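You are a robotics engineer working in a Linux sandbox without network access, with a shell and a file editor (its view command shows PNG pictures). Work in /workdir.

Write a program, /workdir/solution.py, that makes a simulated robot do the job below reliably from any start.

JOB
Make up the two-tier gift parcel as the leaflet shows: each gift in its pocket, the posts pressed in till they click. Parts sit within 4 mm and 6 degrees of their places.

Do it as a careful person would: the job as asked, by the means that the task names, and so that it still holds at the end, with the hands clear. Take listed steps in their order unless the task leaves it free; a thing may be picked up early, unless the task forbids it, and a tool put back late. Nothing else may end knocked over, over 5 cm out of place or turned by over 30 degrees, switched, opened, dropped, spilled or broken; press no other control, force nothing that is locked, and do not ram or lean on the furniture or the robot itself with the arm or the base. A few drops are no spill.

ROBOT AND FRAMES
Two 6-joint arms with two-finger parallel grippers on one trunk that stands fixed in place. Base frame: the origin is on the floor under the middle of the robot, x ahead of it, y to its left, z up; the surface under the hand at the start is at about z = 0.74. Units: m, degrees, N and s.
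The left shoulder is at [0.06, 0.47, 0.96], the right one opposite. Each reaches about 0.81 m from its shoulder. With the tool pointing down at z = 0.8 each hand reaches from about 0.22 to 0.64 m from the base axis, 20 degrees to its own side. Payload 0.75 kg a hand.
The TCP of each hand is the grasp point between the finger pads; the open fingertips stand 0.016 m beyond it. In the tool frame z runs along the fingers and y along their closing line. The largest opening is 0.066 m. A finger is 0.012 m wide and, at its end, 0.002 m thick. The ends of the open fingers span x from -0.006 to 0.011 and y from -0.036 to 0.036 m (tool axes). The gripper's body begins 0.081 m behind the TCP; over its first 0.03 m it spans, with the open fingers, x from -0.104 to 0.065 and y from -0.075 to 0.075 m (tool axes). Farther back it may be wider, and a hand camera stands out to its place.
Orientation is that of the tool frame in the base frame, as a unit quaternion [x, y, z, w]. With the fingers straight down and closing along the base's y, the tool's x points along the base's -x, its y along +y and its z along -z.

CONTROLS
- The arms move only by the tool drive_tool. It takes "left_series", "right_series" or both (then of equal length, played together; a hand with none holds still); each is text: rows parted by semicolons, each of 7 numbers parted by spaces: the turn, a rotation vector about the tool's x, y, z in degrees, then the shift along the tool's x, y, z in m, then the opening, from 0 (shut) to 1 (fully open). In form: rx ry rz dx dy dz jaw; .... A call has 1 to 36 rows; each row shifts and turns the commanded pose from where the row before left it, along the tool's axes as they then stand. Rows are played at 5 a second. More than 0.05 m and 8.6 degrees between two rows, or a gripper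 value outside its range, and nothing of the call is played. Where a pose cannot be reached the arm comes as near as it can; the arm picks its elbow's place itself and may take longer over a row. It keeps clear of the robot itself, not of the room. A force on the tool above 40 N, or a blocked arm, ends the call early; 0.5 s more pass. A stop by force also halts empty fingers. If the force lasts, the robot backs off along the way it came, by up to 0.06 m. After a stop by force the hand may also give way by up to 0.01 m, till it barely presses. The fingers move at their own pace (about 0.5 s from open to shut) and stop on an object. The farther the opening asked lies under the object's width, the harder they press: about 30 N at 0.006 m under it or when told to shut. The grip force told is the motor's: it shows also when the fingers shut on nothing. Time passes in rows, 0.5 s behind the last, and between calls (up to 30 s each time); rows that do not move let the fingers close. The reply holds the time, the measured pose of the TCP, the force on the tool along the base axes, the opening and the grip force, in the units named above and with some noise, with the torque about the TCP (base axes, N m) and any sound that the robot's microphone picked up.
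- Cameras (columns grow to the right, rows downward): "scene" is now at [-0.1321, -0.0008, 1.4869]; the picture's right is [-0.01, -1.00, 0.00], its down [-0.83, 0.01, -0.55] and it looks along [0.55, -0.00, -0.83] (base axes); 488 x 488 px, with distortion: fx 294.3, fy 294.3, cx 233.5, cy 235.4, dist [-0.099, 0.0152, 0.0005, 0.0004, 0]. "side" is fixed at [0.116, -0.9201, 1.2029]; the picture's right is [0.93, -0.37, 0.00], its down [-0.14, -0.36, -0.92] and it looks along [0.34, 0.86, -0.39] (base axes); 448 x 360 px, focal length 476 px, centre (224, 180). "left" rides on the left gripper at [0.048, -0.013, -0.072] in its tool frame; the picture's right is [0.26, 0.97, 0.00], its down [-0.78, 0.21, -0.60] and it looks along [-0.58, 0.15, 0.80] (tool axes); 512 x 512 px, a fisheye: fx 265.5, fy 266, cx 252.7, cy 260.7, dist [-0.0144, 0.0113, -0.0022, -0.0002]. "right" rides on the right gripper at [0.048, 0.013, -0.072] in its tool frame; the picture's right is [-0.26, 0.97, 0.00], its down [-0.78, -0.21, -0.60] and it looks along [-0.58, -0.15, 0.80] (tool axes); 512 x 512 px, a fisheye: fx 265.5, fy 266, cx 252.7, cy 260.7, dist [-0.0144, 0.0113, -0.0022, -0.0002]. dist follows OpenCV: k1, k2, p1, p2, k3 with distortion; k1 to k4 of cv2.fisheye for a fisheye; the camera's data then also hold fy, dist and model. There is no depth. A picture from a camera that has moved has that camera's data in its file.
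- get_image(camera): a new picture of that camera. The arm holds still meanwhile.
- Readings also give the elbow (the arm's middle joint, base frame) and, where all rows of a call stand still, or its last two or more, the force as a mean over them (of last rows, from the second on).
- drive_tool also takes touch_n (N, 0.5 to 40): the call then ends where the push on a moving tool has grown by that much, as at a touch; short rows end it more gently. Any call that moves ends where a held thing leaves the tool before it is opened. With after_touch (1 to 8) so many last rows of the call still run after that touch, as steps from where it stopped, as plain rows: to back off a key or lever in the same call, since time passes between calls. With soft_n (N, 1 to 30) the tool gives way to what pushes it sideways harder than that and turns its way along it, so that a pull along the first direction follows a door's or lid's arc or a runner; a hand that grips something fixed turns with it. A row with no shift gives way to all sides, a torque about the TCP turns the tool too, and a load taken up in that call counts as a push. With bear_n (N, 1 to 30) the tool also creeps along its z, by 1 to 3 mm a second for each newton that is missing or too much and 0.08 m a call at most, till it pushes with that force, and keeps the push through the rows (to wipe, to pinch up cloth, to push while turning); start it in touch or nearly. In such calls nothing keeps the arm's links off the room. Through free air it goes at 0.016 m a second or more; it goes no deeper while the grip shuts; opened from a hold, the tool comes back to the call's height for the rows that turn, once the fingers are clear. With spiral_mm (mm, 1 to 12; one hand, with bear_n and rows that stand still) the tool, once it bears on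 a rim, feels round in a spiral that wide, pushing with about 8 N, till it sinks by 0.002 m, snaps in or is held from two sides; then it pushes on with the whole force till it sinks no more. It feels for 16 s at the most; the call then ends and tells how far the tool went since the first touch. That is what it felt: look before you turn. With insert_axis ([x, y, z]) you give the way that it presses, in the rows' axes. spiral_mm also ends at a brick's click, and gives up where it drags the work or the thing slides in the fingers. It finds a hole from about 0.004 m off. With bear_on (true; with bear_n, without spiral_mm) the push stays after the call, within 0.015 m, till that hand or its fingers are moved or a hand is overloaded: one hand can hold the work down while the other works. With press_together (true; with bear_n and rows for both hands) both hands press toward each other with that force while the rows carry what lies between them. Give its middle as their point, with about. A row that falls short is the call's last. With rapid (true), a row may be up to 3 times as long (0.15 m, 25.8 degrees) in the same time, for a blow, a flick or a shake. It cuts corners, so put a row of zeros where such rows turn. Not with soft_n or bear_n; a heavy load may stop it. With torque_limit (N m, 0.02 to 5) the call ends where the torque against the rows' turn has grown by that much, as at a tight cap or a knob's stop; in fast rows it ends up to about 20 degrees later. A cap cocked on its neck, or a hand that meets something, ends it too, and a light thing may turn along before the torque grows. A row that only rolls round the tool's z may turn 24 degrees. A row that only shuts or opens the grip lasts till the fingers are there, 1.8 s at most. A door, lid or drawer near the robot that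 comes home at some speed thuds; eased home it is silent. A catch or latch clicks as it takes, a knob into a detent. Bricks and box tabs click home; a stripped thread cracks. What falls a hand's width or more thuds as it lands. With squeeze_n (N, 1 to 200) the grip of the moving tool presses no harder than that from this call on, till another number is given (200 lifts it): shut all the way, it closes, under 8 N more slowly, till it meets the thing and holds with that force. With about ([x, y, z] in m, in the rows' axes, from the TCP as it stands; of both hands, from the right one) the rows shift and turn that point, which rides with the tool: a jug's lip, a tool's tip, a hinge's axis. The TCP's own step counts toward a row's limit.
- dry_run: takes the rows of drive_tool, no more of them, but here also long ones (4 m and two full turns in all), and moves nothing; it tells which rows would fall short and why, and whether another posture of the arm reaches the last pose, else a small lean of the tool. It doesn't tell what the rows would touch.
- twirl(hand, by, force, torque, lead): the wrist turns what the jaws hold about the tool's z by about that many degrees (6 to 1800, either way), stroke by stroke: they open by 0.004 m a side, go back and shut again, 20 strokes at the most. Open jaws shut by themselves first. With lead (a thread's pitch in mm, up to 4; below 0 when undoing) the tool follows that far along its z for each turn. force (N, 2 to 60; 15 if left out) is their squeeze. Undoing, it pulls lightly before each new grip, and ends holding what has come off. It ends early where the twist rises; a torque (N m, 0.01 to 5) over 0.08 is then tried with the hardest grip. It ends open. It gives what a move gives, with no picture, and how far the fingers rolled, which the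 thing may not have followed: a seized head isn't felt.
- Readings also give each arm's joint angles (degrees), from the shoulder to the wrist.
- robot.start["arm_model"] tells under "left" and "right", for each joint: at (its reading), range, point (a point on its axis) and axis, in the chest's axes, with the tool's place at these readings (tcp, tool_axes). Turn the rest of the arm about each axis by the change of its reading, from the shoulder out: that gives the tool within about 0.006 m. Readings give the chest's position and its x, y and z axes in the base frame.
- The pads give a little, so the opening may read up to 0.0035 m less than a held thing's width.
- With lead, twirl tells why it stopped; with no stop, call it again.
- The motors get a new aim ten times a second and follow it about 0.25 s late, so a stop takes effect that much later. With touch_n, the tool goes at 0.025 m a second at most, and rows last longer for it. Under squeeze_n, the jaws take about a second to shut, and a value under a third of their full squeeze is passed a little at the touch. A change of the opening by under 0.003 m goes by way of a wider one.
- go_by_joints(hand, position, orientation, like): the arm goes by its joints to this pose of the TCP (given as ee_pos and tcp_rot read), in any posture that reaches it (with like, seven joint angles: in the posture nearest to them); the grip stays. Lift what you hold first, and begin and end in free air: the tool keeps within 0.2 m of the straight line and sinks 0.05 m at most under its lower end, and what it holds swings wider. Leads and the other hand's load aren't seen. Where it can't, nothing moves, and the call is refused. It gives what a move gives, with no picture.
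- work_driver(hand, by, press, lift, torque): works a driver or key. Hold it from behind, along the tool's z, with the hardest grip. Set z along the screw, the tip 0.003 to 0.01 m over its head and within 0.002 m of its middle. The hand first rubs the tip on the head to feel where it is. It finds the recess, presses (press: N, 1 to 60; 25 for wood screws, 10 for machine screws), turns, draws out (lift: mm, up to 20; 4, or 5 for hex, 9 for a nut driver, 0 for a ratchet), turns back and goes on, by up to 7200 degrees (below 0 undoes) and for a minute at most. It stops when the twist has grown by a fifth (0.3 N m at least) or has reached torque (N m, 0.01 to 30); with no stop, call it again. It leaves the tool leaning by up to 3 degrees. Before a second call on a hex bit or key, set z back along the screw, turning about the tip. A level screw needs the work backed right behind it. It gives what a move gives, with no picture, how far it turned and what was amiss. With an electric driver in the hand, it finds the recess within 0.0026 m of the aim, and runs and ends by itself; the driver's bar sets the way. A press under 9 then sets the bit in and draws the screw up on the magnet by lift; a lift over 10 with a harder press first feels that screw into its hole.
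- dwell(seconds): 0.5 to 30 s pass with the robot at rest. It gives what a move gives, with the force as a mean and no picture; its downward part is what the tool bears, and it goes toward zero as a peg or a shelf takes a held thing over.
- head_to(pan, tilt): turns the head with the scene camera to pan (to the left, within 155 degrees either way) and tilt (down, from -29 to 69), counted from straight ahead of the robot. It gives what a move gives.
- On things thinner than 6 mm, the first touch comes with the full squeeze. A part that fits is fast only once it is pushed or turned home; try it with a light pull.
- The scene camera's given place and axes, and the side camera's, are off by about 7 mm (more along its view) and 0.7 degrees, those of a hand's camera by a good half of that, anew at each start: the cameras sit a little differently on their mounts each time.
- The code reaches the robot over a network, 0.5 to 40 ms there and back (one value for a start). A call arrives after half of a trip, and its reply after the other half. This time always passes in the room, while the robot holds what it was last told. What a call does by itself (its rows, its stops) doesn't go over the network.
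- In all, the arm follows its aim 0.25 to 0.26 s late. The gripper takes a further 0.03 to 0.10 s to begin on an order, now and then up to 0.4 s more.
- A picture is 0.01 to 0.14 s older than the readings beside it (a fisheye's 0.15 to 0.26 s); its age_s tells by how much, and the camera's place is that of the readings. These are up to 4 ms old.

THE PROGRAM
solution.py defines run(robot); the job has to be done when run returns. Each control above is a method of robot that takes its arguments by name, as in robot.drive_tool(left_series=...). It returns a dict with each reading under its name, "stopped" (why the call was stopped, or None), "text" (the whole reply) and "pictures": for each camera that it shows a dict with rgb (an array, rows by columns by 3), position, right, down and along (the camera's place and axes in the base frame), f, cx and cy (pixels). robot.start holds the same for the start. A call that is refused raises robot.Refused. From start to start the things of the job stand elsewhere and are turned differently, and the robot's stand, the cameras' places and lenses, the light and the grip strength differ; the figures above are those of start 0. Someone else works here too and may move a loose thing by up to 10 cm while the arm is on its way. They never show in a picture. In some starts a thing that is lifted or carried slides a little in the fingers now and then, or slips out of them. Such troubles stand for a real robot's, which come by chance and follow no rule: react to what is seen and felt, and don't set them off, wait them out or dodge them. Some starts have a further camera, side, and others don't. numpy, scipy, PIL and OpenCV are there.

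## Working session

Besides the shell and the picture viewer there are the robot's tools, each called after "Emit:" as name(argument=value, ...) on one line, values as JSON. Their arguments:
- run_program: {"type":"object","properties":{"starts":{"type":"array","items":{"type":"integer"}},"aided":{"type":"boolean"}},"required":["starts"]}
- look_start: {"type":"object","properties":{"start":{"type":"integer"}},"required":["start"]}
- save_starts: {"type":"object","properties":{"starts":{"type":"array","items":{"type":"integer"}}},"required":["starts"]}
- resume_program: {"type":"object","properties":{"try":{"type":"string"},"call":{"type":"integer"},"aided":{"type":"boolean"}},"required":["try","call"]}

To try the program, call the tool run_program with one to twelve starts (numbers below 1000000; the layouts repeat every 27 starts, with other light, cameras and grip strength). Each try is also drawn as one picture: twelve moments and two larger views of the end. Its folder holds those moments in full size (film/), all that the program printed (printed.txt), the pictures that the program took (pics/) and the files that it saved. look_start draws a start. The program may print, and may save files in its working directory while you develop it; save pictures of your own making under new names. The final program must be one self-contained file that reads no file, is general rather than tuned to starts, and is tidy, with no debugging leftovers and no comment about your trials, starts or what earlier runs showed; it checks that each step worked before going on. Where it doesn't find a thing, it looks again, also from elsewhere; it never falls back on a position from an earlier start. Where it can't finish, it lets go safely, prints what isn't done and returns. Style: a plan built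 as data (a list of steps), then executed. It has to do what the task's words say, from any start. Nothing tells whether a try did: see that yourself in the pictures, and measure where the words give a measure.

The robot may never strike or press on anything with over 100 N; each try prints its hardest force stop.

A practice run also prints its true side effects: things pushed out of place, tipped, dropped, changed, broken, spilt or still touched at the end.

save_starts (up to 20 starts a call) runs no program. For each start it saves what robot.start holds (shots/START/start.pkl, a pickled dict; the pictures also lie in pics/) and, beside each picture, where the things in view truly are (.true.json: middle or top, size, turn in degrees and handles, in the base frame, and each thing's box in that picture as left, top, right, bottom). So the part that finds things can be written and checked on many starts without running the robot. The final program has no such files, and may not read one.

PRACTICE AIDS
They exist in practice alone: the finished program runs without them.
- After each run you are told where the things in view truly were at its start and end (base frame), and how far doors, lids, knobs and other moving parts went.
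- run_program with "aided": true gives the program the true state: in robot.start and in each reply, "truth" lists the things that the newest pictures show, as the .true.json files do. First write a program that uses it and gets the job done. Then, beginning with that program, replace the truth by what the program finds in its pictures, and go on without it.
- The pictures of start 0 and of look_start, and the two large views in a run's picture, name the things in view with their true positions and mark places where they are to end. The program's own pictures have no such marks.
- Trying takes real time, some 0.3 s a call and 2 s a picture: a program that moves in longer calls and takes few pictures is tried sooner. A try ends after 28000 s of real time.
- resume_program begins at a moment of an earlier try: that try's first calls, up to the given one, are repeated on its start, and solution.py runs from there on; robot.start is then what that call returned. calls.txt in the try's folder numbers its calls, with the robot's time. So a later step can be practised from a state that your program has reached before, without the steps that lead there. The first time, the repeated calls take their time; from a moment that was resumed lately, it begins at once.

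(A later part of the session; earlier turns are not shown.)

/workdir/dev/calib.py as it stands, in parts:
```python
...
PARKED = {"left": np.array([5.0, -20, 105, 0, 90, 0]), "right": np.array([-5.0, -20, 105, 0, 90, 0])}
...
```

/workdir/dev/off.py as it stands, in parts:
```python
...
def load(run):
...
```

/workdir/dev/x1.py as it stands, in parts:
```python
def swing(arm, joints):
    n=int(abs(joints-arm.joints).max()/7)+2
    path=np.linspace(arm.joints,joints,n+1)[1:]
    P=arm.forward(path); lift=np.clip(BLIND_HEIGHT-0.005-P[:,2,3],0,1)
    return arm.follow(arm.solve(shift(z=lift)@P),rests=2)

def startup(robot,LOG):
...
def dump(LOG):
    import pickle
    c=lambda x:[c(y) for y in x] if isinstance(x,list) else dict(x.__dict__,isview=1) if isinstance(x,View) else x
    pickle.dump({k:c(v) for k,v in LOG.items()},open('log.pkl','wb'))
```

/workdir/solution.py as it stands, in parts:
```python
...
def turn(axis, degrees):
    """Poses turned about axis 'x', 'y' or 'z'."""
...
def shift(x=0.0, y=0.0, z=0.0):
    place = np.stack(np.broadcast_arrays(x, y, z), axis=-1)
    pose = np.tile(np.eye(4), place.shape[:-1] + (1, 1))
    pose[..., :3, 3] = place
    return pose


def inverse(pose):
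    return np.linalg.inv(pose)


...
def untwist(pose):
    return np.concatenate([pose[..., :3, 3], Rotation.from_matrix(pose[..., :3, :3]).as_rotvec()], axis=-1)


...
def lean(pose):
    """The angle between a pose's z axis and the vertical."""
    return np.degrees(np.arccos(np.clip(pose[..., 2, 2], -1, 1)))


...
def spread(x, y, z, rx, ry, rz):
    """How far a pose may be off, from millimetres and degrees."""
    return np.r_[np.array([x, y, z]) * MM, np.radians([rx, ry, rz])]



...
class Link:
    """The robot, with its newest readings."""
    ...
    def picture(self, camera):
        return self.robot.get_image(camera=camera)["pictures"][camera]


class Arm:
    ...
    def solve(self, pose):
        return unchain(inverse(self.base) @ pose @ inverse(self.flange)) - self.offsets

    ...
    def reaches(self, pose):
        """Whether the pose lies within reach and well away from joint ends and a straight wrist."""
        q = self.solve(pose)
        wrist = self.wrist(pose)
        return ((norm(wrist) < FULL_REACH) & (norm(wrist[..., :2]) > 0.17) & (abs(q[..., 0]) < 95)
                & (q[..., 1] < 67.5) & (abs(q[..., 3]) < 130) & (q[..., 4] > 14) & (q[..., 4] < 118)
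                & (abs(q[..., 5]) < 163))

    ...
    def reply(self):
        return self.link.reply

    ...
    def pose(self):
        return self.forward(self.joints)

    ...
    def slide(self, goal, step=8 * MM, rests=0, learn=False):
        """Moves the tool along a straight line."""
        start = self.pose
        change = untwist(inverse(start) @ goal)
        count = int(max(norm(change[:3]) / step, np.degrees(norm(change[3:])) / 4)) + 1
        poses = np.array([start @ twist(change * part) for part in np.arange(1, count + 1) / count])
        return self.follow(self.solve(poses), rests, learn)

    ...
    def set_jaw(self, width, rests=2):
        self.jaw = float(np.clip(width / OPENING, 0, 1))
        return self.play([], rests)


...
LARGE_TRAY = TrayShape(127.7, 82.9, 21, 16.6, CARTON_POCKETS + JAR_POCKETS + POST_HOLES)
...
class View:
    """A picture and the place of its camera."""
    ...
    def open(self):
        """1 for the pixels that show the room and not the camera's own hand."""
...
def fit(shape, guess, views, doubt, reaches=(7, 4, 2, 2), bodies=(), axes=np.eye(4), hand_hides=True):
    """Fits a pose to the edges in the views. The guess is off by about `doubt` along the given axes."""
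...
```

```bash
cd /workdir; cat dev/src/f_kinds.py dev/calib.py
```

```text
# ---------------------------------------------------------------- the kinds of parts

# Ranges of hue, saturation and value, each with how much it counts.
PAINTS = {
    "green": [((60, 141), (0.25, 0.56), (0.15, 1.1), 1), ((60, 128), (0.25, 0.8), (0.12, 1.1), 1)],
    "brown": [((11, 23), (0.27, 0.8), (0.1, 0.7), 1), ((11, 28), (0.57, 0.82), (0.1, 0.42), 1)],
    "purple": [((-108, -38), (0.2, 0.7), (0.12, 1.1), 1), ((-108, 0), (0.2, 0.6), (0.12, 0.5), 0.8)],
    "blue": [((-155, -122), (0.2, 0.9), (0.15, 1.1), 1)],
    "pink": [((-40, -6), (0.15, 0.55), (0.35, 1.1), 1), ((-40, 10), (0.25, 0.54), (0.35, 1.1), 0.75)],
    "orange": [((19, 32), (0.62, 1.1), (0.42, 1.1), 1), ((19, 36), (0.5, 1.1), (0.92, 1.1), 0.9)],
    "red": [((-8, 9), (0.55, 1.1), (0.15, 1.1), 1), ((-6, 3), (0.3, 1.1), (0.55, 1.1), 0.8)],
    "yellow": [((34, 62), (0.66, 1.1), (0.25, 1.1), 1), ((39, 62), (0.38, 1.1), (0.8, 1.1), 1)],
    "cream": [((0, 70), (-0.1, 0.3), (0.4, 1.1), 1)],
    "gold": [((36, 65), (0.25, 0.72), (0.4, 1.1), 1)],
    "wine": [((-8, 17), (0.42, 0.9), (0.15, 0.9), 1)],
    "bamboo": [((32, 46), (0.5, 0.72), (0.25, 1.1), 1), ((38, 52), (0.42, 0.72), (0.5, 1.1), 1)],
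    "cane": [((26, 40), (0.47, 0.68), (0.35, 1.1), 1), ((28, 50), (0.36, 0.68), (0.7, 1.1), 0.7)],
    "wood": [((22, 62), (0.12, 0.56), (0.2, 1.1), 1)],
    "paper": [((-190, 190), (-0.1, 0.13), (0.5, 1.1), 1)],
}


def likeness(rgb, paint):
    """From 0 to 1, how much colours look like a paint."""
    hsv = cv2.cvtColor(np.float32(rgb).reshape(1, -1, 3) / 255, cv2.COLOR_RGB2HSV)[0] if rgb.size else np.zeros((0, 3))
    channels, best = ((hsv[:, 0] + 180) % 360 - 180, hsv[:, 1], hsv[:, 2]), 0
    for *ranges, worth in PAINTS[paint]:
        for values, (low, high), softness in zip(channels, ranges, (5, 0.08, 0.08)):
            worth = np.minimum(worth, np.minimum(values - low, high - values) / softness + 0.5)
        best = np.maximum(best, worth)
    return best.reshape(rgb.shape[:-1])


class Kind(Solid):
    """A kind of part: painted convex pieces, and the ways in which it can rest."""

    def __init__(self, name, painted, rests, turns, bands=(), seal=0.0):
        super().__init__(*(piece for _, piece in painted))
        self.name, self.paints, self.rests = name, np.array([paint for paint, _ in painted]), rests
        self.turns = turns          # in how many turns about z it looks the same; 0 if it is round
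        self.bands = bands          # rings (radius, z, way) where the first paint gives way to another
        self.seal = seal * MM       # z of the gold seal that marks the top
        self.size = np.ptp(self.corners, axis=0)
        self.foot = -self.corners[:, 2].min()
        outward = unit(self.one_side + self.other_side)
        buried = np.any([(carry_planes(planes, self.points + 0.5 * MM * outward) < 0).all(1)
                         for planes in self.planes], axis=0)
        skin = np.random.default_rng(0).permutation(np.flatnonzero(~buried))[:90]
        self.skin, self.skin_normals = (self.points - 2.5 * MM * outward)[skin], outward[skin]
        self.skin_paints = self.paints[self.piece[skin]]

    def outline(self, eye):
        edges = [super().outline(eye)]
        for radius, z, way in self.bands:
            points = (ring(radius, 32) + [0, 0, z]) * MM
            points = points[(unit(eye - points) * ring(1, 32)).sum(1) > 0.3]
            outward = np.tile([0, 0, way], (len(points), 1))
            edges.append((points, unit(np.cross(points, outward)), outward, np.zeros(len(points), int)))
        return [np.concatenate(column) for column in zip(*edges)]

    def contrast(self, view, profiles, pieces):
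        trust = np.zeros((len(profiles), profiles.shape[1] - 4))
        for paint in set(self.paints[pieces]):
            chosen = self.paints[pieces] == paint
            like = np.pad(cv2.blur(likeness(profiles[chosen], paint), (5, 1)), ((0, 0), (4, 4)), "edge")
            trust[chosen] = 0.08 + 0.92 * like[:, :-12] * (1 - 0.7 * like[:, 12:])
        return norm(across(profiles)), trust

    def resting(self, rest, place):
        """The pose of a rest with the lowest point at the given place."""
        return shift(*place) @ shift(z=-carry(rest, self.corners)[:, 2].min()) @ rest


def carry_planes(planes, points):
    return points @ planes[:, :3].T + planes[:, 3]


UPRIGHT, ON_FACE, ON_SIDE = np.eye(4), turn("x", 90), turn("y", 90)


def carton(name, paint, width, depth, height):
    box = block(*np.outer([width, depth, height], [-0.5, 0.5]))
    square = width == depth
    return Kind(name, [(paint, box)], [UPRIGHT, ON_FACE] + [ON_SIDE] * (not square), 4 if square else 2, seal=height / 2)


def jar(name, paint):
    shoulder = np.vstack([drum(21.7, 1, 11, 32), drum(19, 15, 17, 32)[32:]])
    return Kind(name, [(paint, drum(19.9, 17, 28, 32)), (paint, shoulder), ("cream", drum(21.9, -20, 1, 32)),
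                       (paint, drum(21.5, -27.5, -20, 32))], [UPRIGHT, ON_FACE, turn("x", 180)], 0,
                bands=((21.9, 1, -1), (21.9, -20, 1)))


def hoop():
    """The pieces of the arch on both sides of its grip, which is at the origin."""
    angles = np.radians(np.linspace(0, 78, 9))
    spine = np.r_[[[112, 0, -96.5]], np.c_[112 * np.cos(angles), 0 * angles, 50 * np.sin(angles) - 50]] * MM
    slopes = np.r_[0, np.degrees(np.arctan2(112 * np.sin(angles), 50 * np.cos(angles)))]
    rings = carry(shift(*spine.T) @ turn("y", -slopes), ring(4.3, 12) * MM)
    return [("cane", np.vstack(pair) * [side, 1, 1]) for side in (-1, 1) for pair in zip(rings, rings[1:])]


TEA = carton("tea carton", "green", 56, 34, 76)
COFFEE = carton("coffee carton", "brown", 56, 34, 76)
DATES = carton("date carton", "purple", 56, 34, 76)
JAM, HONEY = jar("jam jar", "red"), jar("honey jar", "yellow")
BLUE, PINK, ORANGE = (carton(paint + " sweet carton", paint, 28, 28, 54) for paint in ("blue", "pink", "orange"))
POST = Kind("post", [("bamboo", drum(6.5, -40.5, 40.5)), ("bamboo", drum(3.5, 40.5, 65)),
                     ("bamboo", drum(4, -55.5, -40.5))], [UPRIGHT, ON_FACE], 0)
SIGN = Kind("sign", [("wine", block((-35, 35), (-1.5, 1.5), (-23, 23)))], [UPRIGHT, ON_FACE], 2)
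ARCH = Kind("arch", [("gold", carry(ON_SIDE, drum(7.5, -24, 24)))] + hoop(), [UPRIGHT, ON_FACE], 2)


# ---------------------------------------------------------------- finding parts

def paint_map(view, paint):
    if paint not in view.maps:
        view.maps[paint] = np.uint8(likeness(view.rgb, paint) * 255)
    return view.maps[paint]


def best_views(views, kind, pose, count, bodies=()):
    """The views that show most of a part, and show it largest."""
    points = carry(pose, kind.skin[:20])
    worth = [view.sees(points, [*bodies, *view.own_hand()]).mean() / norm(view.eye - pose[:3, 3]) for view in views]
    return [views[index] for index in np.argsort(worth)[::-1][:count] if worth[index] > 0.3 * max(worth)]


def filling(kind, poses, views, bodies=()):
    """For each pose, the share of the part's skin that the views show in the right paint."""
    points, normals = carry(poses, kind.skin), kind.skin_normals @ np.swapaxes(poses[..., :3, :3], -1, -2)
    shown, total = 0, 1.0
    for view in views:
        pixels = view.project(points)
        weights = np.clip((unit(view.eye - points) * normals).sum(-1) + 0.6, 0, 1) * sample(view.open, pixels)
        if bodies:
            weights = weights * view.sees(points, bodies)
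        for paint in set(kind.paints):
            chosen = kind.skin_paints == paint
            shown = shown + (sample(paint_map(view, paint), pixels[..., chosen, :]) * weights[..., chosen]).sum(-1) / 255
        total = total + weights.sum(-1)
    return shown / total


def votes_for(kind, rest, ground, views):
    """For each place on the ground, how well the views agree that the part's paint is above it."""
    middle = kind.resting(rest, (0, 0, 0))[2, 3]
    span = 0.3 * np.ptp(carry(rest, kind.pieces[0] if kind is ARCH else kind.corners)[:, 2])
    points = ground + grid([0], [0], [middle - span, middle, middle + span])[:, None]
    shown, total = 0, 3.0
    for view in views:
        pixels = view.project(points)
        weights = sample(view.open, pixels) / np.maximum(norm(points - view.eye), 0.25) ** 2
        shown = shown + sample(paint_map(view, kind.paints[0]), pixels) / 255 * weights
        total = total + weights
    return (shown / total).mean(0)


def turn_seal_up(kind, pose, views, bodies):
    """Turns the pose end over end if the gold seal shows at its foot, or is missing at its top."""
    evidence = 0.0
    for view, end in itertools.product(views, (1, -1)):
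        points = carry(pose, ring(4 * MM, 8) + [0, 0, end * kind.seal])
        sight = view.eye - points.mean(0)
        facing = end * unit(sight) @ pose[:3, 2]
        if facing > 0.2 and view.sees(points, [*bodies, *view.own_hand()]).all():
            gold = likeness(sample(view.rgb, view.project(points)), "gold").mean()
            evidence += end * np.clip(4 * gold - 1, -1, 1) * facing / norm(sight)
    return pose if evidence >= 0 else pose @ turn("y", 180)


def refine(kind, pose, views, bodies, reaches=(7, 5, 3, 2, 2)):
    """Fits a part from a rough pose; gives how sure the find is, and the pose."""
    found = fit(kind, pose, views, spread(8, 8, 4, 8, 8, 15), reaches, bodies)
    return found.quality * filling(kind, found.pose, views, bodies), found.pose


def examine(kind, place, views, bodies, rests):
    """The best pose for a part that rests about the given place."""
    bodies = [(solid, pose) for solid, pose in bodies if norm(pose[:2, 3] - place[:2]) < 0.22]
    views = best_views(views, kind, kind.resting(rests[0], place), 6, bodies)
    x, y, yaw = grid(np.arange(-8, 9, 4) * MM, np.arange(-8, 9, 4) * MM, np.arange(0, 360, 15)).T
    guesses = []
    for rest in rests:
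        chosen = yaw < (360 / (kind.turns or 360) if rest is UPRIGHT else 180 if kind.seal else 360)
        poses = shift(*place) @ shift(x[chosen], y[chosen]) @ turn("z", yaw[chosen]) @ kind.resting(rest, (0, 0, 0))
        scores = filling(kind, poses, views) * np.ones(len(poses))
        guesses.append((scores.max(), poses[scores.argmax()]))
    floor = max(0.3, max(guesses, key=first)[0] - 0.2)
    sureness, pose = max([refine(kind, pose, views, bodies) for score, pose in guesses if score > floor],
                         key=first, default=(0, None))
    return sureness, pose


# ---------------------------------------------------------------- trays and calibration

BLIND_HEIGHT = 0.93         # nothing on the near half of the table stands as high as this
PARKED = {"left": np.array([5.0, -20, 105, 0, 90, 0]), "right": np.array([-5.0, -20, 105, 0, 90, 0])}
HAND_BODY = np.vstack([RAIL.points, Solid(block((-108, -38), (-25, 25), (-135, -85)),
                                          block((25, 68), (-34, 34), (-105, -58)),
                                          drum(45, -240, -105, 12), pitch=8 * MM).points])


def green_vote(view, points, bodies):
    """1 where the view shows green, -1 where it shows something else, 0 where it shows nothing."""
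    return (2 * greenness(sample(view.rgb, view.project(points))) - 1) * view.sees(points, view.own_hand() + bodies)


def spot_tray(view, shape, height, bodies):
    """The level pose at which a tray best explains the green in a view."""
    pitch = 3 * MM
    xs, ys = np.arange(0.1, 0.85, pitch), np.arange(-0.8, 0.45, pitch)
    votes = green_vote(view, grid(xs, ys, [height]), bodies).reshape(len(xs), len(ys)).astype(np.float32)
    points, signs = shape.pattern(np.array([0, 0, 9.0]), pitch / 2)
    half, best = int(norm(points).max() / pitch) + 1, (-np.inf, None)
    for yaw in range(0, 360, 4):
        cells = np.round(carry(turn("z", yaw), points)[:, :2] / pitch).astype(int) + half
        template = np.zeros((2 * half + 1,) * 2, np.float32)
        template[tuple(cells.T)] = signs
        _, score, _, (j, i) = cv2.minMaxLoc(cv2.filter2D(votes, -1, template, borderType=cv2.BORDER_CONSTANT))
        best = max(best, (score / abs(template).sum(), shift(xs[i], ys[j], height) @ turn("z", yaw)), key=first)
    fits = [fit(shape, best[1] @ turn("z", flip), [view], spread(8, 8, 5, 0.7, 0.7, 4), (3, 2, 2)) for flip in (0, 180)]
    return max(fits, key=lambda found: found.matched)


def first(pair):
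    return pair[0]


def sight_tray(view, shape, pose):
    """Fits a tray in a view whose camera may point some degrees off."""
    points, signs = shape.pattern(carry(inverse(pose), view.eye), 6 * MM)
    seen = view.sees(carry(pose, points), view.own_hand())
    green = cv2.GaussianBlur(2 * greenness(view.rgb.astype(np.float32)) - 1, (0, 0), 3)
    swing = grid(np.arange(-10.5, 10.6, 1.5), np.arange(-10.5, 10.6, 1.5), (-4, 0, 4)).T
    poses = view.pose @ turn("x", swing[0]) @ turn("y", swing[1]) @ turn("z", swing[2]) @ inverse(view.pose) @ pose
    scores = sample(green, view.project(carry(poses, points[seen]))) @ signs[seen]
    return fit(shape, poses[scores.argmax()], [view], spread(30, 30, 30, 8, 8, 8), (8, 6, 4, 2, 2))


def viewpoints(arm, target, distances, tilts=(0, 15, 30, 45, 60), sways=(-25, 0, 25), rolls=(-60, -30, 0, 30, 60)):
    """Reachable poses in which the fingers point at the target."""
    distance, tilt, sway, roll = grid(distances, tilts, sways, rolls).T
    poses = (shift(*target) @ turn("z", heading(target - arm.shoulder)) @ turn("y", 180 - tilt)
             @ turn("x", sway) @ turn("z", roll) @ shift(z=-distance))
    return poses[arm.reaches(poses)]


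def varied(joints, count):
    """A few of the postures, as unlike each other as can be."""
    scaled = joints / (joints.std(0) + 3)
    chosen = [norm(scaled - scaled.mean(0)).argmin()]
    while len(chosen) < min(count, len(joints)):
        chosen.append(norm(scaled[:, None] - scaled[chosen]).min(1).argmax())
    return joints[chosen]


def calibrate_mount(arm, views):
    """Finds the camera's place on the hand from the edges of the fingertips."""
    steady = copy.copy(views[0])
    steady.rgb = np.mean([view.rgb for view in views], axis=0).astype(np.float32)
    steady.pose = arm.told_mount
    tips = FingerTips(np.mean([view.width for view in views]))
    fits = [fit(tips, shift(*start), [steady], spread(8, 8, 12, 0.5, 0.5, 0.5), (14, 9, 5, 3, 2), hand_hides=False)
            for start in grid((-6, 0, 6), (-6, 0, 6), (-8, 0, 8)) * MM]
    found = max(fits, key=lambda each: each.matched)
    arm.mount = inverse(found.pose) @ arm.told_mount
    return found


def calibrate_arms(arms, sightings, poses):
    """Finds the arms' errors, and where the trays stand, from sightings (arm, view, tray, fit)."""
    trays, data = list(poses), []
    for arm, view, tray, found in sightings:
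        scatter = inverse(found.information) + np.diag(spread(0.3, 0.3, 0.3, 0.06, 0.06, 0.06) ** 2)
        data.append((arms.index(arm), view.joints, trays.index(tray), arm.mount @ inverse(view.pose) @ found.pose,
                     np.linalg.cholesky(inverse(scatter)).T))
    which, joints, where, seen, weights = map(np.array, zip(*data))

    def adopt(values):
        for arm, (base, offsets, flange) in zip(arms, values[:36].reshape(2, 3, 6)):
            arm.base = arm.told_base @ twist(base * spread(4, 3, 1.5, 0.25, 0.4, 0))
            arm.offsets = offsets * [0.5, 0.5, 0.5, 2.5, 2.5, 2.5]
            arm.flange = twist(flange * spread(1, 1, 1, 0.15, 0.15, 0))
        return np.array([poses[tray] @ twist(change * spread(20, 20, 0.5 if tray is LARGE_TRAY else 3, 0, 0, 3))
                         for tray, change in zip(trays, values[36:].reshape(-1, 6))])

    def misfit(values):
        true = adopt(values)[where]
        found = np.array([arm.forward(joints) for arm in arms])[which, np.arange(len(which))] @ seen
        errors = np.c_[found[:, :3, 3] - true[:, :3, 3], untwist(found @ inverse(true))[:, 3:]]
        return np.r_[(weights @ errors[..., None]).ravel(), values]

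    values = least_squares(misfit, np.zeros(36 + 6 * len(trays))).x
    result = least_squares(misfit, values, loss="soft_l1", f_scale=2.0)
    return dict(zip(trays, adopt(result.x))), result
```

```bash
cd /workdir; cat dev/x1.py dev/x2.py dev/off.py dev/u11.py; cat tmp/truth.py
```

```text
def swing(arm, joints):
    n=int(abs(joints-arm.joints).max()/7)+2
    path=np.linspace(arm.joints,joints,n+1)[1:]
    P=arm.forward(path); lift=np.clip(BLIND_HEIGHT-0.005-P[:,2,3],0,1)
    return arm.follow(arm.solve(shift(z=lift)@P),rests=2)

def startup(robot,LOG):
    link=Link(robot); arms=[Arm(link,s) for s in SHOULDERS]
    for a in arms: a.anchor(); swing(a,PARKED[a.side])
    link.call('head_to',pan=0,tilt=48)
    r=robot.get_image(camera='scene'); scene=View(r['pictures']['scene']); LOG['scene']=scene; LOG['truth']=r.get('truth')
    poses={}
    for sh,h in((LARGE_TRAY,TABLE+LARGE_TRAY.foot),(SMALL_TRAY,TABLE+0.008+SMALL_TRAY.foot)):
        f=spot_tray(scene,sh,h,[(k.solid,p) for k,p in poses.items()]); poses[sh]=level(f.pose); poses[sh][2,3]=h; print('spot',f.pose[:3,3],heading(f.pose[:3,0]),f.matched,f.expected)
    S=[]
    for a,jobs in((arms[1],((SMALL_TRAY,4),(LARGE_TRAY,6))),(arms[0],((LARGE_TRAY,8),))):
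        V=[]
        for sh,n in jobs:
            P=viewpoints(a,poses[sh][:3,3],(0.18,0.23,0.28,0.33))
            P=P[(P[:,2,3]>BLIND_HEIGHT)&(carry(P,HAND_BODY)[...,2].min(1)>BLIND_HEIGHT)&(carry(P,HAND_BODY)[...,0].max(1)<0.68)]
            for q in varied(a.solve(P),n):
                swing(a,q); v=View(link.picture(a.side),a); V.append(v)
                f=sight_tray(v,sh,poses[sh]); print(a.side,len(P),q,f.matched,f.expected)
                if f.quality>0.5: S.append((a,v,sh,f))
        f=calibrate_mount(a,V); print('mount',untwist(f.pose)*[1000,1000,1000,57,57,57],f.matched,f.expected)
        LOG[a.side]=V
        if a is arms[1]: swing(a,PARKED[a.side])
    poses,res=calibrate_arms(arms,S,poses)
    print('cal',res.x,'rms',np.sqrt((res.fun**2).mean()),'sd',np.sqrt(np.diag(inverse(res.jac.T@res.jac))))
    for p in poses.values(): print(p[:3,3]*1000,heading(p[:3,0]))
    print([(t['centre'],t['yaw']) for t in LOG['truth'] or [] if 'tray' in t['name']])
    for a in arms:
        for v in LOG[a.side]: v.attach(a)
    LOG['trays']=list(poses.values()); LOG['cal']=[(a.offsets,a.mount,a.told_mount,a.base,a.flange) for a in arms]
    return link,arms,poses

def dump(LOG):
    import pickle
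    c=lambda x:[c(y) for y in x] if isinstance(x,list) else dict(x.__dict__,isview=1) if isinstance(x,View) else x
    pickle.dump({k:c(v) for k,v in LOG.items()},open('log.pkl','wb'))

def run(robot):
    import sys,time
    sys.stdout=open('out.txt','w',buffering=1)
    np.set_printoptions(precision=2,suppress=True,linewidth=200)
    LOG={}
    link,arms,poses=startup(robot,LOG)
    for a,T in((arms[0],[(.33,0.0),(.6,0.0),(.66,.25),(.48,.22),(.3,.22),(.3,.48),(.5,.48),(.68,.48)]),(arms[1],[(.5,-.45),(.55,-.33),(.5,-.2),(.58,-.05),(.33,-.05)])):
        LOG['s'+a.side]=[]
        for x,y in T:
            t=np.array([x,y,.76]); r=norm((t-a.shoulder)[:2])
            P=viewpoints(a,t,(0.23,),tilts=np.arange(np.clip((r-.3)*70,-10,30),60,5),sways=(0,),rolls=(0,))
            swing(a,a.solve(P[0])); LOG['s'+a.side].append(View(link.picture(a.side),a))
        swing(a,PARKED[a.side])
    dump(LOG); print(link.reply['t'],time.process_time())
import sys,pickle,time,glob
sys.path.insert(0,'/workdir')
import importlib,os
exec(open(os.environ.get('SOL','/workdir/solution.py')).read())
np.set_printoptions(precision=2,suppress=True,linewidth=220)
def mkview(d):
    v=View.__new__(View); v.__dict__.update(d); v.maps={}; return v
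def load(run):
    L=pickle.load(open(f'/workdir/runs/{run}/log.pkl','rb'))
    c=lambda x:[c(y) for y in x] if isinstance(x,list) else mkview(x) if isinstance(x,dict) and 'isview' in x else x
    L={k:c(v) for k,v in L.items()}
    if run[:3]=='013':
        for h in SHOULDERS:
            for v,f in zip(L[h]+L['s'+h],sorted(glob.glob(f'/workdir/runs/{run}/pics/*_{h}.png'))[1:]):
                v.rgb=np.round(cv2.GaussianBlur(cv2.imread(f)[...,::-1].astype(np.float32)**GAMMA,(0,0),.6)**(1/GAMMA)).astype(np.uint8)
    return L
def mkarms(L):
    A=[]
    for s,c in zip(SHOULDERS,L['cal']):
        a=Arm.__new__(Arm); a.side=s; a.shoulder=SHOULDERS[s]; a.offsets,a.mount,a.told_mount=c[:3]; a.told_base=shift(*a.shoulder); a.base=c[3] if len(c)>3 else a.told_base; a.flange=c[4] if len(c)>3 else np.eye(4); A.append(a)
    return A
def draw(v,items,sc=2,box=None,gain=1):
    im=cv2.resize(np.clip(v.rgb[...,::-1]*float(gain),0,255).astype(np.uint8),None,fx=sc,fy=sc,interpolation=cv2.INTER_CUBIC)
    for it in items:
        sh,T=it[:2]; col=it[2] if len(it)>2 else (255,0,255)
        P=sh if isinstance(sh,np.ndarray) else sh.outline(carry(inverse(T),v.eye))[0]
        for u in v.project(carry(T,P)):
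            cv2.circle(im,tuple(int(x) for x in np.round(((u+.5)*sc-.5)*16)),14,col,-1,cv2.LINE_AA,4)
    if box is not None: im=im[int(box[1]*sc):int(box[3]*sc),int(box[0]*sc):int(box[2]*sc)]
    return im
def sheet(ims,cols,out='/workdir/tmp/m.png'):
    H=max(i.shape[0] for i in ims);W=max(i.shape[1] for i in ims)
    ims=[np.pad(i,((0,H-i.shape[0]),(0,W-i.shape[1]),(0,0))) for i in ims]
    while len(ims)%cols: ims.append(ims[0]*0)
    cv2.imwrite(out,np.vstack([np.hstack(ims[i:i+cols]) for i in range(0,len(ims),cols)]))
def rect(v,T,xr,zr,sc=4,step=10,plane='xz'):
    xs=np.arange(xr[0],xr[1],1/sc); zs=np.arange(zr[1],zr[0],-1/sc)
    P=(grid(zs,xs,[0.])[:,[1,2,0] if plane=='xz' else [1,0,2]])*MM
    im=sample(v.rgb,v.project(carry(T,P))).reshape(len(zs),len(xs),3)[...,::-1].astype(np.uint8).copy(); o=im.copy()
    for x in range(-(-xr[0]//step)*step,xr[1],step):
        cv2.line(o,(int((x-xr[0])*sc),0),(int((x-xr[0])*sc),9999),(255,0,0),1)
        if x%(2*step)==0: cv2.putText(im,str(x),(int((x-xr[0])*sc)-8,12),0,.4,(0,0,0),1)
    for z in range(-(-zr[0]//step)*step,zr[1],step):
        cv2.line(o,(0,int((zr[1]-z)*sc)),(9999,int((zr[1]-z)*sc)),(255,0,0),1); cv2.putText(im,str(z),(0,int((zr[1]-z)*sc)+4),0,.4,(0,0,0),1)
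    return cv2.addWeighted(im,.75,o,.25,0)
def tpose(t): return shift(*t['centre'])@turn('z',t['yaw'])
from off import *
ims=[]
for r in sys.argv[1:] or sorted(glob.glob('/workdir/runs/c??')):
    L=load(r[-3:]); V=L['left']+L['sleft']+L['right']+L['sright']; t0=time.time()
    B=[(LARGE_TRAY.solid,L['trays'][0]),(SMALL_TRAY.solid,L['trays'][1])]
    G=grid(np.arange(.2,.85,.006),np.arange(-.65,.7,.006),[.744])
    for sh,T in zip((LARGE_TRAY,SMALL_TRAY),L['trays']): G=G[~sh.insert.holds(carry(inverse(T),G),15)]
    print(r); F=[]
    for kind,n in((DATES,1),(TEA,1),(BLUE,2),(JAM,2),(HONEY,2),(PINK,2),(ORANGE,1),(COFFEE,1),(SIGN,1),(POST,4),(ARCH,1)):
        rests=kind.rests[:1] if kind in(SIGN,POST,ARCH) else kind.rests
        vo=np.max([votes_for(kind,q,G,V) for q in rests[:2]],0); C=[]
        for b,T in B[2:]: vo[norm(G[:,:2]-T[:2,3])<.022]=0
        for k in range(n+2):
            p=G[vo.argmax()]; m=vo.max(); vo[norm(G-p)<.035]=0
            C.append((*examine(kind,p,V,B,rests),m))
        C.sort(key=lambda c:-c[0]); o=''
        for s,T,m in C[:n]:
            if T is None: o+=' MISSING'; continue
            if kind.seal: T=turn_seal_up(kind,T,V,B)
            B.append((kind,T)); F.append((kind.name,T)); t=min(L['truth'],key=lambda t:norm(T[:2,3]-t['centre'][:2])); e=(T[:3,3]-t['centre'])*1000
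            o+=' | %.2f v%.2f'%(s,m)+(' %s %s tilt %.0f/%d'%(t['name'][-9:],e.round(),lean(T),t['tilt']) if kind is not POST else ' z%.1f t%.1f'%(T[2,3]*1000,lean(T)))
        print('  %-7s'%kind.name[:6],o,' rest',' '.join('%.2f/%.2f'%(c[0],c[2]) for c in C[n:]))
    print(time.time()-t0); pickle.dump(F,open('/workdir/runs/'+r[-3:]+'/found.pkl','wb'))
sheet([draw(v,B[2:],2,(0,0,480,300)) for v in L['sleft'][2:4]+L['sleft'][6:7]+L['sright'][1:2]],2)
import json,glob
def load(s):
    T={}
    for c in ['scene','left','right','side']:
        for t in json.load(open(f'/workdir/shots/{s}/pics/000_{c}.true.json'))['things']:
            T[(t['name'],tuple(t['centre']))]=t
    return list(T.values())
if __name__=='__main__':
  names=set()
  for s in range(27):
    T=load(s)
    o=[]
    for t in T:
        names.add((t['name'],tuple(t['size'])))
        n=t['name']
        if 'tray' in n or 'arch' in n: o.append(f"{n.split()[0][0].upper()}({t['centre'][0]:.2f},{t['centre'][1]:.2f},{t['centre'][2]:.3f} y{t['yaw']:.0f} t{t['tilt']})")
    g=[t for t in T if 'carton' in t['name'] or 'jar' in t['name']]
    o2=[f"{t['name'].replace('small ','').split()[0]}:{t['tilt']}" for t in g if t['tilt']>1]
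    print(s,' '.join(o),len(g),'x %.2f-%.2f y %.2f-%.2f'%(min(t['centre'][0] for t in g),max(t['centre'][0] for t in g),min(t['centre'][1] for t in g),max(t['centre'][1] for t in g)),' '.join(o2))
  for n in sorted(names): print(n)
```

```bash
cd /workdir; python tmp/truth.py; ls runs | head -80; ls pics; cat shots/20/pics/000_scene.true.json | head -c 1800
```

```text
0 L(0.45,-0.03,0.756 y-170 t0) S(0.36,-0.36,0.764 y-100 t0) R(0.59,-0.30,0.800 y-86 t0) 12 x 0.30-0.66 y 0.00-0.50 jam:15 honey:17 sweet:90 sweet:90
1 L(0.42,-0.10,0.756 y89 t0) S(0.39,-0.40,0.764 y-90 t0) R(0.60,-0.40,0.800 y-90 t0) 12 x 0.34-0.70 y 0.01-0.43 coffee:11
2 L(0.49,-0.11,0.756 y-161 t0) S(0.39,-0.46,0.764 y88 t0) R(0.60,-0.40,0.800 y-90 t0) 12 x 0.36-0.68 y 0.06-0.43 honey:90 sweet:50
3 L(0.48,0.06,0.756 y83 t0) S(0.37,-0.31,0.764 y103 t0) R(0.60,-0.25,0.800 y-90 t0) 12 x 0.30-0.70 y 0.05-0.58 
4 L(0.43,-0.05,0.756 y-89 t0) S(0.34,-0.35,0.764 y-90 t0) R(0.55,-0.35,0.800 y-90 t0) 12 x 0.27-0.65 y -0.08-0.47 sweet:90
5 L(0.52,0.02,0.756 y-95 t0) S(0.36,-0.39,0.764 y94 t0) R(0.61,-0.30,0.800 y-93 t0) 12 x 0.34-0.76 y -0.00-0.51 jam:13
6 L(0.48,-0.07,0.756 y4 t0) S(0.36,-0.34,0.764 y-76 t0) R(0.56,-0.35,0.800 y-89 t0) 12 x 0.27-0.65 y 0.07-0.48 
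7 L(0.52,-0.02,0.756 y-170 t0) S(0.39,-0.32,0.764 y75 t0) R(0.60,-0.30,0.800 y-90 t0) 12 x 0.34-0.64 y 0.13-0.49 honey:15
8 L(0.48,-0.10,0.756 y-90 t0) S(0.42,-0.42,0.764 y-85 t0) R(0.59,-0.40,0.800 y-87 t0) 12 x 0.34-0.70 y -0.07-0.42 
9 L(0.48,-0.10,0.756 y-90 t0) S(0.38,-0.39,0.764 y-91 t0) R(0.60,-0.40,0.800 y-91 t0) 12 x 0.33-0.70 y -0.01-0.45 sweet:90
10 L(0.44,0.01,0.756 y-91 t0) S(0.34,-0.30,0.764 y-90 t0) R(0.55,-0.30,0.800 y-90 t0) 12 x 0.30-0.72 y -0.06-0.51 
11 L(0.49,-0.00,0.756 y-10 t0) S(0.39,-0.30,0.764 y-90 t0) R(0.60,-0.30,0.800 y-90 t0) 12 x 0.38-0.70 y 0.17-0.52 date:90
12 L(0.55,0.09,0.756 y170 t0) S(0.43,-0.23,0.764 y-111 t0) R(0.65,-0.25,0.800 y-90 t0) 12 x 0.35-0.72 y 0.03-0.57 
13 L(0.46,0.03,0.756 y169 t0) S(0.38,-0.39,0.764 y74 t0) R(0.60,-0.29,0.800 y-91 t0) 12 x 0.35-0.71 y 0.23-0.49 tea:14 coffee:90 jam:13 sweet:90
14 L(0.48,0.01,0.756 y-90 t0) S(0.38,-0.30,0.764 y-89 t0) R(0.59,-0.30,0.800 y-89 t0) 12 x 0.30-0.70 y -0.01-0.50 date:9
15 L(0.49,-0.11,0.756 y-88 t0) S(0.38,-0.40,0.764 y-90 t0) R(0.60,-0.40,0.800 y-90 t0) 12 x 0.34-0.69 y -0.06-0.40 
16 L(0.41,-0.01,0.756 y-176 t0) S(0.34,-0.33,0.764 y-90 t0) R(0.55,-0.35,0.800 y-90 t0) 12 x 0.34-0.65 y -0.04-0.47 sweet:90
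17 L(0.47,0.01,0.756 y26 t0) S(0.39,-0.30,0.764 y-90 t0) R(0.60,-0.30,0.800 y-90 t0) 12 x 0.30-0.78 y 0.18-0.50 honey:15
18 L(0.42,-0.05,0.756 y-92 t0) S(0.32,-0.40,0.764 y-104 t0) R(0.55,-0.35,0.800 y-90 t0) 12 x 0.31-0.64 y 0.06-0.44 sweet:90
19 L(0.49,0.00,0.756 y-94 t0) S(0.39,-0.30,0.764 y-90 t0) R(0.60,-0.30,0.800 y-90 t0) 12 x 0.33-0.77 y -0.10-0.53 tea:11
20 L(0.44,-0.10,0.756 y-94 t0) S(0.33,-0.50,0.764 y100 t0) R(0.55,-0.40,0.800 y-90 t0) 12 x 0.28-0.75 y 0.01-0.40 
21 L(0.48,0.01,0.756 y-92 t0) S(0.39,-0.30,0.764 y-90 t0) R(0.60,-0.30,0.800 y-90 t0) 12 x 0.30-0.69 y -0.09-0.49 
22 L(0.43,0.06,0.756 y-90 t0) S(0.34,-0.25,0.764 y-90 t0) R(0.55,-0.25,0.800 y-90 t0) 12 x 0.29-0.67 y 0.13-0.57 tea:90
23 L(0.51,-0.00,0.756 y1 t0) S(0.39,-0.35,0.764 y-90 t0) R(0.60,-0.35,0.800 y-90 t0) 12 x 0.31-0.77 y 0.06-0.48 coffee:90 jam:17
24 L(0.48,-0.10,0.756 y-90 t0) S(0.40,-0.38,0.764 y-96 t0) R(0.60,-0.40,0.800 y-90 t0) 12 x 0.30-0.70 y -0.02-0.40 jam:15
25 L(0.42,-0.10,0.756 y15 t0) S(0.34,-0.40,0.764 y-90 t0) R(0.55,-0.40,0.800 y-90 t0) 12 x 0.28-0.65 y 0.05-0.40 coffee:10 sweet:90
26 L(0.48,-0.09,0.756 y-96 t0) S(0.35,-0.47,0.764 y83 t0) R(0.55,-0.40,0.800 y-89 t0) 12 x 0.28-0.65 y -0.06-0.41 tea:90 honey:13 sweet:90
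('coffee carton', (0.056, 0.034, 0.076))
('date carton', (0.056, 0.034, 0.076))
('greeting sign', (0.07, 0.003, 0.046))
('large rattan tray', (0.27, 0.18, 0.032))
('rattan arch', (0.235, 0.015, 0.104))
('small honey jar', (0.044, 0.044, 0.056))
('small jam jar', (0.044, 0.044, 0.056))
('small rattan tray', (0.268, 0.104, 0.032))
('sweet carton', (0.028, 0.028, 0.054))
('tea carton', (0.056, 0.034, 0.076))
003_start1
004_start0
005_start10
006_start10
007_start21
007_start4
007_start9
008_start21
009_start21
010_start10
011_start48
012_start48
013_start27
013_start29
013_start39
013_start40
013_start46
013_start50
013_start52
013_start53
c27
c29
c39
c40
c46
c50
c52
c53
{"time_s": 0.0, "things": [{"name": "large rattan tray", "centre": [0.436, -0.098, 0.756], "size": [0.27, 0.18, 0.032], "yaw": -94.0, "tilt": 0, "foot_top_z": [0.74, 0.772], "box": [185, 199, 273, 255]}, {"name": "tea carton", "centre": [0.589, 0.024, 0.778], "size": [0.056, 0.034, 0.076], "yaw": -2.0, "tilt": 0, "foot_top_z": [0.74, 0.816], "box": [178, 179, 192, 206]}, {"name": "coffee carton", "centre": [0.749, 0.244, 0.778], "size": [0.056, 0.034, 0.076], "yaw": 31.0, "tilt": 0, "foot_top_z": [0.74, 0.816]}, {"name": "date carton", "centre": [0.545, 0.274, 0.786], "size": [0.056, 0.034, 0.076], "yaw": 145.0, "tilt": 0, "foot_top_z": [0.748, 0.824], "box": [98, 196, 124, 226]}, {"name": "small jam jar", "centre": [0.363, 0.288, 0.776], "size": [0.044, 0.044, 0.056], "yaw": -71.0, "tilt": 0, "foot_top_z": [0.748, 0.804], "box": [94, 249, 114, 270]}, {"name": "small honey jar", "centre": [0.304, 0.384, 0.768], "size": [0.044, 0.044, 0.056], "yaw": -96.0, "tilt": 0, "foot_top_z": [0.74, 0.796], "box": [59, 272, 82, 294]}, {"name": "small jam jar", "centre": [0.295, 0.005, 0.768], "size": [0.044, 0.044, 0.056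], "yaw": 171.0, "tilt": 0, "foot_top_z": [0.74, 0.796], "box": [192, 255, 208, 276]}, {"name": "small honey jar", "centre": [0.441, 0.307, 0.776], "size": [0.044, 0.044, 0.056], "yaw": -155.0, "tilt": 0, "foot_top_z": [0.748, 0.804], "box": [90, 229, 109, 250]}, {"name": "small rattan tray", "centre": [0.333, -0.498, 0.764], "size": [0.268, 0.104, 0.032], "yaw": 100.0, "tilt": 0, "foot_top_z": [0.748, 0.78], "box": [311, 207, 397, 258]}, {"name": "sweet carton", "centre": [0.498, 0.403, 0.767], "size": [0.028, 0.028, 0.054], "yaw": 137.0, "tilt": 0, "foot_top_z": [0.74, 0.794], "box": [64, 222, 83, 240]}, {"name": "sweet carton", "centre": [0.546, 0.101, 0.775], "si
```

View /workdir/start0/pics/000_scene.png

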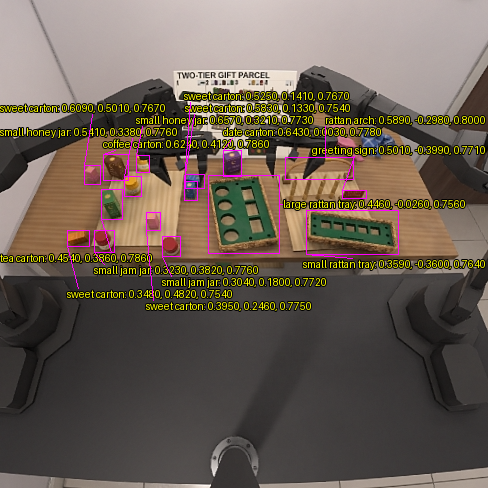

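```bash
cd /workdir/dev; cat > h.py <<'EOF'

import pickle,sys,time,os
def _names(): return {id(v):k for k,v in globals().items() if isinstance(v,(type,Solid,TrayShape)) and getattr(v,'__module__',None)==__name__ or k in('UPRIGHT','ON_FACE','ON_SIDE')}
def save_state(obj,name):
    N=_names()
    class P(pickle.Pickler):
        def persistent_id(s,o): return 'LINK' if isinstance(o,Link) else N.get(id(o))
    P(open(name,'wb')).dump(obj)
def load_state(name,link=None):
    class U(pickle.Unpickler):
        def persistent_load(s,k): return link if k=='LINK' else globals()[k]
    return U(open(name,'rb')).load()
def quiet():
    sys.stdout=open('out.txt','w',buffering=1); np.set_printoptions(precision=2,suppress=True,linewidth=200)
def six(T): return untwist(T)*[1000,1000,1000,57.3,57.3,57.3]
EOF
cat > x3.py <<'EOF'

def run(robot):
    quiet(); LOG={}
    link,arms,poses=startup(robot,LOG)
    swing(arms[0],PARKED['left'])
    save_state((arms,poses,LOG),'state.pkl')
EOF
cat src/[a-f]_*.py calib.py x1.py h.py x3.py > ../solution.py
```

```text
(no output)
```

Emit:
run_program(starts=[27,10], aided=true)

```text
start 27: the program ran to its end; ended at 120 s after 47 calls; force stops 0; side effects: none; picture: runs/014_start27/film.png
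truly, at the start (base frame, m): large rattan tray middle [0.446, -0.026, 0.756], turned -170.0 degrees; tea carton middle [0.454, 0.386, 0.786], turned -160.0 degrees; coffee carton middle [0.624, 0.412, 0.786], turned -115.0 degrees; date carton middle [0.643, 0.003, 0.778], turned 113.0 degrees; small jam jar middle [0.323, 0.382, 0.776], turned -34.0 degrees; small honey jar middle [0.541, 0.338, 0.776], turned -92.0 degrees; small jam jar middle [0.304, 0.18, 0.772], turned -174.0 degrees; small honey jar middle [0.657, 0.321, 0.773], turned -38.0 degrees; small rattan tray middle [0.359, -0.36, 0.764], turned -100.0 degrees; sweet carton middle [0.583, 0.133, 0.754], turned -103.0 degrees; sweet carton middle [0.609, 0.501, 0.767], turned -110.0 degrees; sweet carton middle [0.348, 0.482, 0.754], turned 101.0 degrees; sweet carton middle [0.395, 0.246, 0.775], turned -91.0 degrees; sweet carton middle [0.525, 0.141, 0.767], turned 171.0 degrees; greeting sign middle [0.501, -0.399, 0.771], turned -86.0 degrees; rattan arch middle [0.589, -0.298, 0.8], turned -86.0 degrees
truly, at the end (base frame, m): large rattan tray middle [0.446, -0.026, 0.756], turned -170.0 degrees; tea carton middle [0.454, 0.386, 0.786], turned -160.0 degrees; coffee carton middle [0.624, 0.412, 0.786], turned -115.0 degrees; date carton middle [0.643, 0.003, 0.778], turned 113.0 degrees; small jam jar middle [0.323, 0.382, 0.776], turned -34.0 degrees; small honey jar middle [0.541, 0.338, 0.776], turned -92.0 degrees; small jam jar middle [0.304, 0.18, 0.772], turned -174.0 degrees; small honey jar middle [0.657, 0.321, 0.773], turned -38.0 degrees; small rattan tray middle [0.359, -0.36, 0.764], turned -100.0 degrees; sweet carton middle [0.583, 0.133, 0.754], turned -103.0 degrees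; sweet carton middle [0.609, 0.501, 0.767], turned -110.0 degrees; sweet carton middle [0.348, 0.482, 0.754], turned 101.0 degrees; sweet carton middle [0.395, 0.246, 0.775], turned -91.0 degrees; sweet carton middle [0.525, 0.141, 0.767], turned 171.0 degrees; greeting sign middle [0.501, -0.399, 0.771], turned -86.0 degrees; rattan arch middle [0.589, -0.298, 0.8], turned -86.0 degrees

start 10: the program ran to its end; ended at 128 s after 48 calls; force stops 0; side effects: none; picture: runs/014_start10/film.png
truly, at the start (base frame, m): large rattan tray middle [0.436, 0.006, 0.756], turned -91.0 degrees; tea carton middle [0.722, 0.337, 0.778], turned -40.0 degrees; coffee carton middle [0.407, 0.509, 0.778], turned -114.0 degrees; date carton middle [0.559, 0.491, 0.778], turned -125.0 degrees; small jam jar middle [0.304, 0.432, 0.776], turned -113.0 degrees; small honey jar middle [0.576, 0.183, 0.776], turned -64.0 degrees; small jam jar middle [0.408, 0.304, 0.776], turned -85.0 degrees; small honey jar middle [0.398, 0.227, 0.776], turned -7.0 degrees; small rattan tray middle [0.337, -0.3, 0.764], turned -90.0 degrees; sweet carton middle [0.422, 0.386, 0.775], turned -88.0 degrees; sweet carton middle [0.589, -0.063, 0.767], turned -87.0 degrees; sweet carton middle [0.638, 0.256, 0.767], turned 137.0 degrees; sweet carton middle [0.475, 0.207, 0.775], turned 74.0 degrees; sweet carton middle [0.493, 0.322, 0.775], turned 125.0 degrees; greeting sign middle [0.457, -0.395, 0.771], turned -90.0 degrees; rattan arch middle [0.552, -0.3, 0.8], turned -90.0 degrees
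truly, at the end (base frame, m): large rattan tray middle [0.436, 0.006, 0.756], turned -91.0 degrees; tea carton middle [0.722, 0.337, 0.778], turned -40.0 degrees; coffee carton middle [0.407, 0.509, 0.778], turned -114.0 degrees; date carton middle [0.559, 0.491, 0.778], turned -125.0 degrees; small jam jar middle [0.304, 0.432, 0.776], turned -113.0 degrees; small honey jar middle [0.576, 0.183, 0.776], turned -64.0 degrees; small jam jar middle [0.408, 0.304, 0.776], turned -85.0 degrees; small honey jar middle [0.398, 0.227, 0.776], turned -7.0 degrees; small rattan tray middle [0.337, -0.3, 0.764], turned -90.0 degrees; sweet carton middle [0.422, 0.386, 0.775], turned -88.0 degrees; sweet carton middle [0.589, -0.063, 0.767], turned -87.0 degrees; sweet carton middle [0.638, 0.256, 0.767], turned 137.0 degrees; sweet carton middle [0.475, 0.207, 0.775], turned 74.0 degrees; sweet carton middle [0.493, 0.322, 0.775], turned 125.0 degrees; greeting sign middle [0.457, -0.395, 0.771], turned -90.0 degrees; rattan arch middle [0.552, -0.3, 0.8], turned -90.0 degrees
```

```bash
cd /workdir/dev; tail -5 ../runs/014_start27/out.txt | cut -c1-300; tail -3 ../runs/014_start27/calls.txt | cut -c1-200
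cat > x4.py <<'EOF'

def say(a,tag): print(tag,'pos',a.pose[:3,3]*1000,'F',a.force,'T',a.reply[a.side+'_wrist_torque'],'w',a.width,a.reply[a.side+'_grasp_force'],'lead',a.lead,a.reply['stopped'],[l for l in a.reply['text'].split('\n') if 'ound' in l or 'eard' in l or 'click' in l])
def run(robot):
    quiet(); link=Link(robot)
    arms,poses,LOG=load_state('/workdir/runs/014_start27/state.pkl',link); a,b=arms; T=poses[LARGE_TRAY]; V=[]
    G=np.array([shift(0,-.048,0.002)@turn('z',z)@turn('y',180-t)@shift(x=-.002) for t in(0,5,-5,10,-10,15,-15) for z in(90,-90)])
    ok=a.reaches(T@G)&a.reaches(shift(z=.05)@T@G); print(ok); g=G[ok][0]
    swing(a,a.solve(shift(z=.17)@T@g)); a.set_jaw(.028); a.slide(shift(z=.05)@T@g,rests=2,step=.015); say(a,'hover')
    v=View(link.picture('left'),a); f=fit(LARGE_TRAY,T,[v],spread(4,4,2,.5,.5,1)); print(six(inverse(T)@f.pose),f.matched,f.expected); T=f.pose; V.append((v,T))
    a.slide(T@g,rests=1); say(a,'down'); print(six(inverse(T@g)@a.pose))
    a.set_jaw(0); say(a,'shut'); held=inverse(a.pose)@T
    for k in range(3):
        a.slide(shift(z=.012)@a.pose,rests=2,step=.004); say(a,'up')
        v=View(link.picture('left'),a); f=fit(LARGE_TRAY,a.pose@held,[v],spread(4,4,4,5,5,3),(12,8,5,3,2)); print('inhand',six(inverse(a.pose@held)@f.pose),f.matched,f.expected,'z',f.pose[2,3],lean(f.pose)); V.append((v,f.pose))
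    T2=shift(.40,0.0,.761)@turn('z',-95)
    print(a.reaches(T2@g),a.solve(T2@g))
    a.slide(shift(z=.09)@T@g,rests=1); say(a,'high')
    a.slide(shift(z=.09)@T2@g,rests=2); say(a,'turned')
    v=View(link.picture('left'),a); f=fit(LARGE_TRAY,a.pose@held,[v],spread(4,4,4,5,5,3),(12,8,5,3,2)); print('inhand',six(inverse(a.pose@held)@f.pose),f.matched,f.expected,'z',f.pose[2,3],lean(f.pose)); V.append((v,f.pose))
    link.picture('scene')
    a.slide(shift(z=.01)@T2@g,rests=2); say(a,'low')
    a.slide(T2@g,rests=2); say(a,'down')
    a.set_jaw(.028); say(a,'open'); a.slide(shift(z=.08)@T2@g,rests=2); say(a,'away'); print(a.reply['text'])
    save_state(V,'v.pkl')
EOF
cat src/[a-f]_*.py calib.py x1.py h.py x4.py > ../solution.py
```

```text
  0.29 -0.58 -0.   -0.18  0.1   0.58 -0.   -0.   -0.    0.08  0.18  0.17  0.    0.    0.  ] rms 0.8629741135779293 sd [0.93 0.85 0.59 0.41 0.23 1.   0.58 0.26 0.2  0.01 0.02 0.05 0.36 0.31 0.57 0.33 0.39 1.   0.91 0.85 0.5  0.27 0.17 1.   0.6  0.15 0.12 0.01 0.02 0.05 0.31 0.35 0.44 0.37 0.34 1.   0
 1.   1.   0.1  0.15 0.16 0.22 1.   1.   0.1 ]
[454.06 -27.44 761.29] -170.6003251985643
[ 364.43 -360.63  767.52] -99.77982229535814
[([0.446, -0.026, 0.756], -170.0), ([0.359, -0.36, 0.764], -100.0)]
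45 114.8 s drive_tool
46 114.8 s get_image
47 119.8 s drive_tool
```

Emit:
resume_program(try="014_start27", call=47)

```text
start 27: the program ran to its end; ended at 145 s after 20 calls; force stops 0; side effects: none; picture: runs/015_start27/film.png
truly, at the start (base frame, m): large rattan tray middle [0.446, -0.026, 0.756], turned -170.0 degrees; tea carton middle [0.454, 0.386, 0.786], turned -160.0 degrees; coffee carton middle [0.624, 0.412, 0.786], turned -115.0 degrees; date carton middle [0.643, 0.003, 0.778], turned 113.0 degrees; small jam jar middle [0.323, 0.382, 0.776], turned -34.0 degrees; small honey jar middle [0.541, 0.338, 0.776], turned -92.0 degrees; small jam jar middle [0.304, 0.18, 0.772], turned -174.0 degrees; small honey jar middle [0.657, 0.321, 0.773], turned -38.0 degrees; small rattan tray middle [0.359, -0.36, 0.764], turned -100.0 degrees; sweet carton middle [0.583, 0.133, 0.754], turned -103.0 degrees; sweet carton middle [0.609, 0.501, 0.767], turned -110.0 degrees; sweet carton middle [0.348, 0.482, 0.754], turned 101.0 degrees; sweet carton middle [0.395, 0.246, 0.775], turned -91.0 degrees; sweet carton middle [0.525, 0.141, 0.767], turned 171.0 degrees; greeting sign middle [0.501, -0.399, 0.771], turned -86.0 degrees; rattan arch middle [0.589, -0.298, 0.8], turned -86.0 degrees
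truly, at the end (base frame, m): large rattan tray middle [0.425, -0.013, 0.756], turned -145.0 degrees; tea carton middle [0.454, 0.386, 0.786], turned -160.0 degrees; coffee carton middle [0.624, 0.412, 0.786], turned -115.0 degrees; date carton middle [0.643, 0.003, 0.778], turned 113.0 degrees; small jam jar middle [0.323, 0.382, 0.776], turned -34.0 degrees; small honey jar middle [0.541, 0.338, 0.776], turned -92.0 degrees; small jam jar middle [0.304, 0.18, 0.772], turned -174.0 degrees; small honey jar middle [0.657, 0.321, 0.773], turned -38.0 degrees; small rattan tray middle [0.359, -0.36, 0.764], turned -100.0 degrees; sweet carton middle [0.583, 0.133, 0.754], turned -103.0 degrees; sweet carton middle [0.609, 0.501, 0.767], turned -110.0 degrees; sweet carton middle [0.348, 0.482, 0.754], turned 101.0 degrees; sweet carton middle [0.395, 0.246, 0.775], turned -91.0 degrees; sweet carton middle [0.525, 0.143, 0.767], turned 167.0 degrees; greeting sign middle [0.501, -0.399, 0.771], turned -86.0 degrees; rattan arch middle [0.589, -0.298, 0.8], turned -86.0 degrees
```

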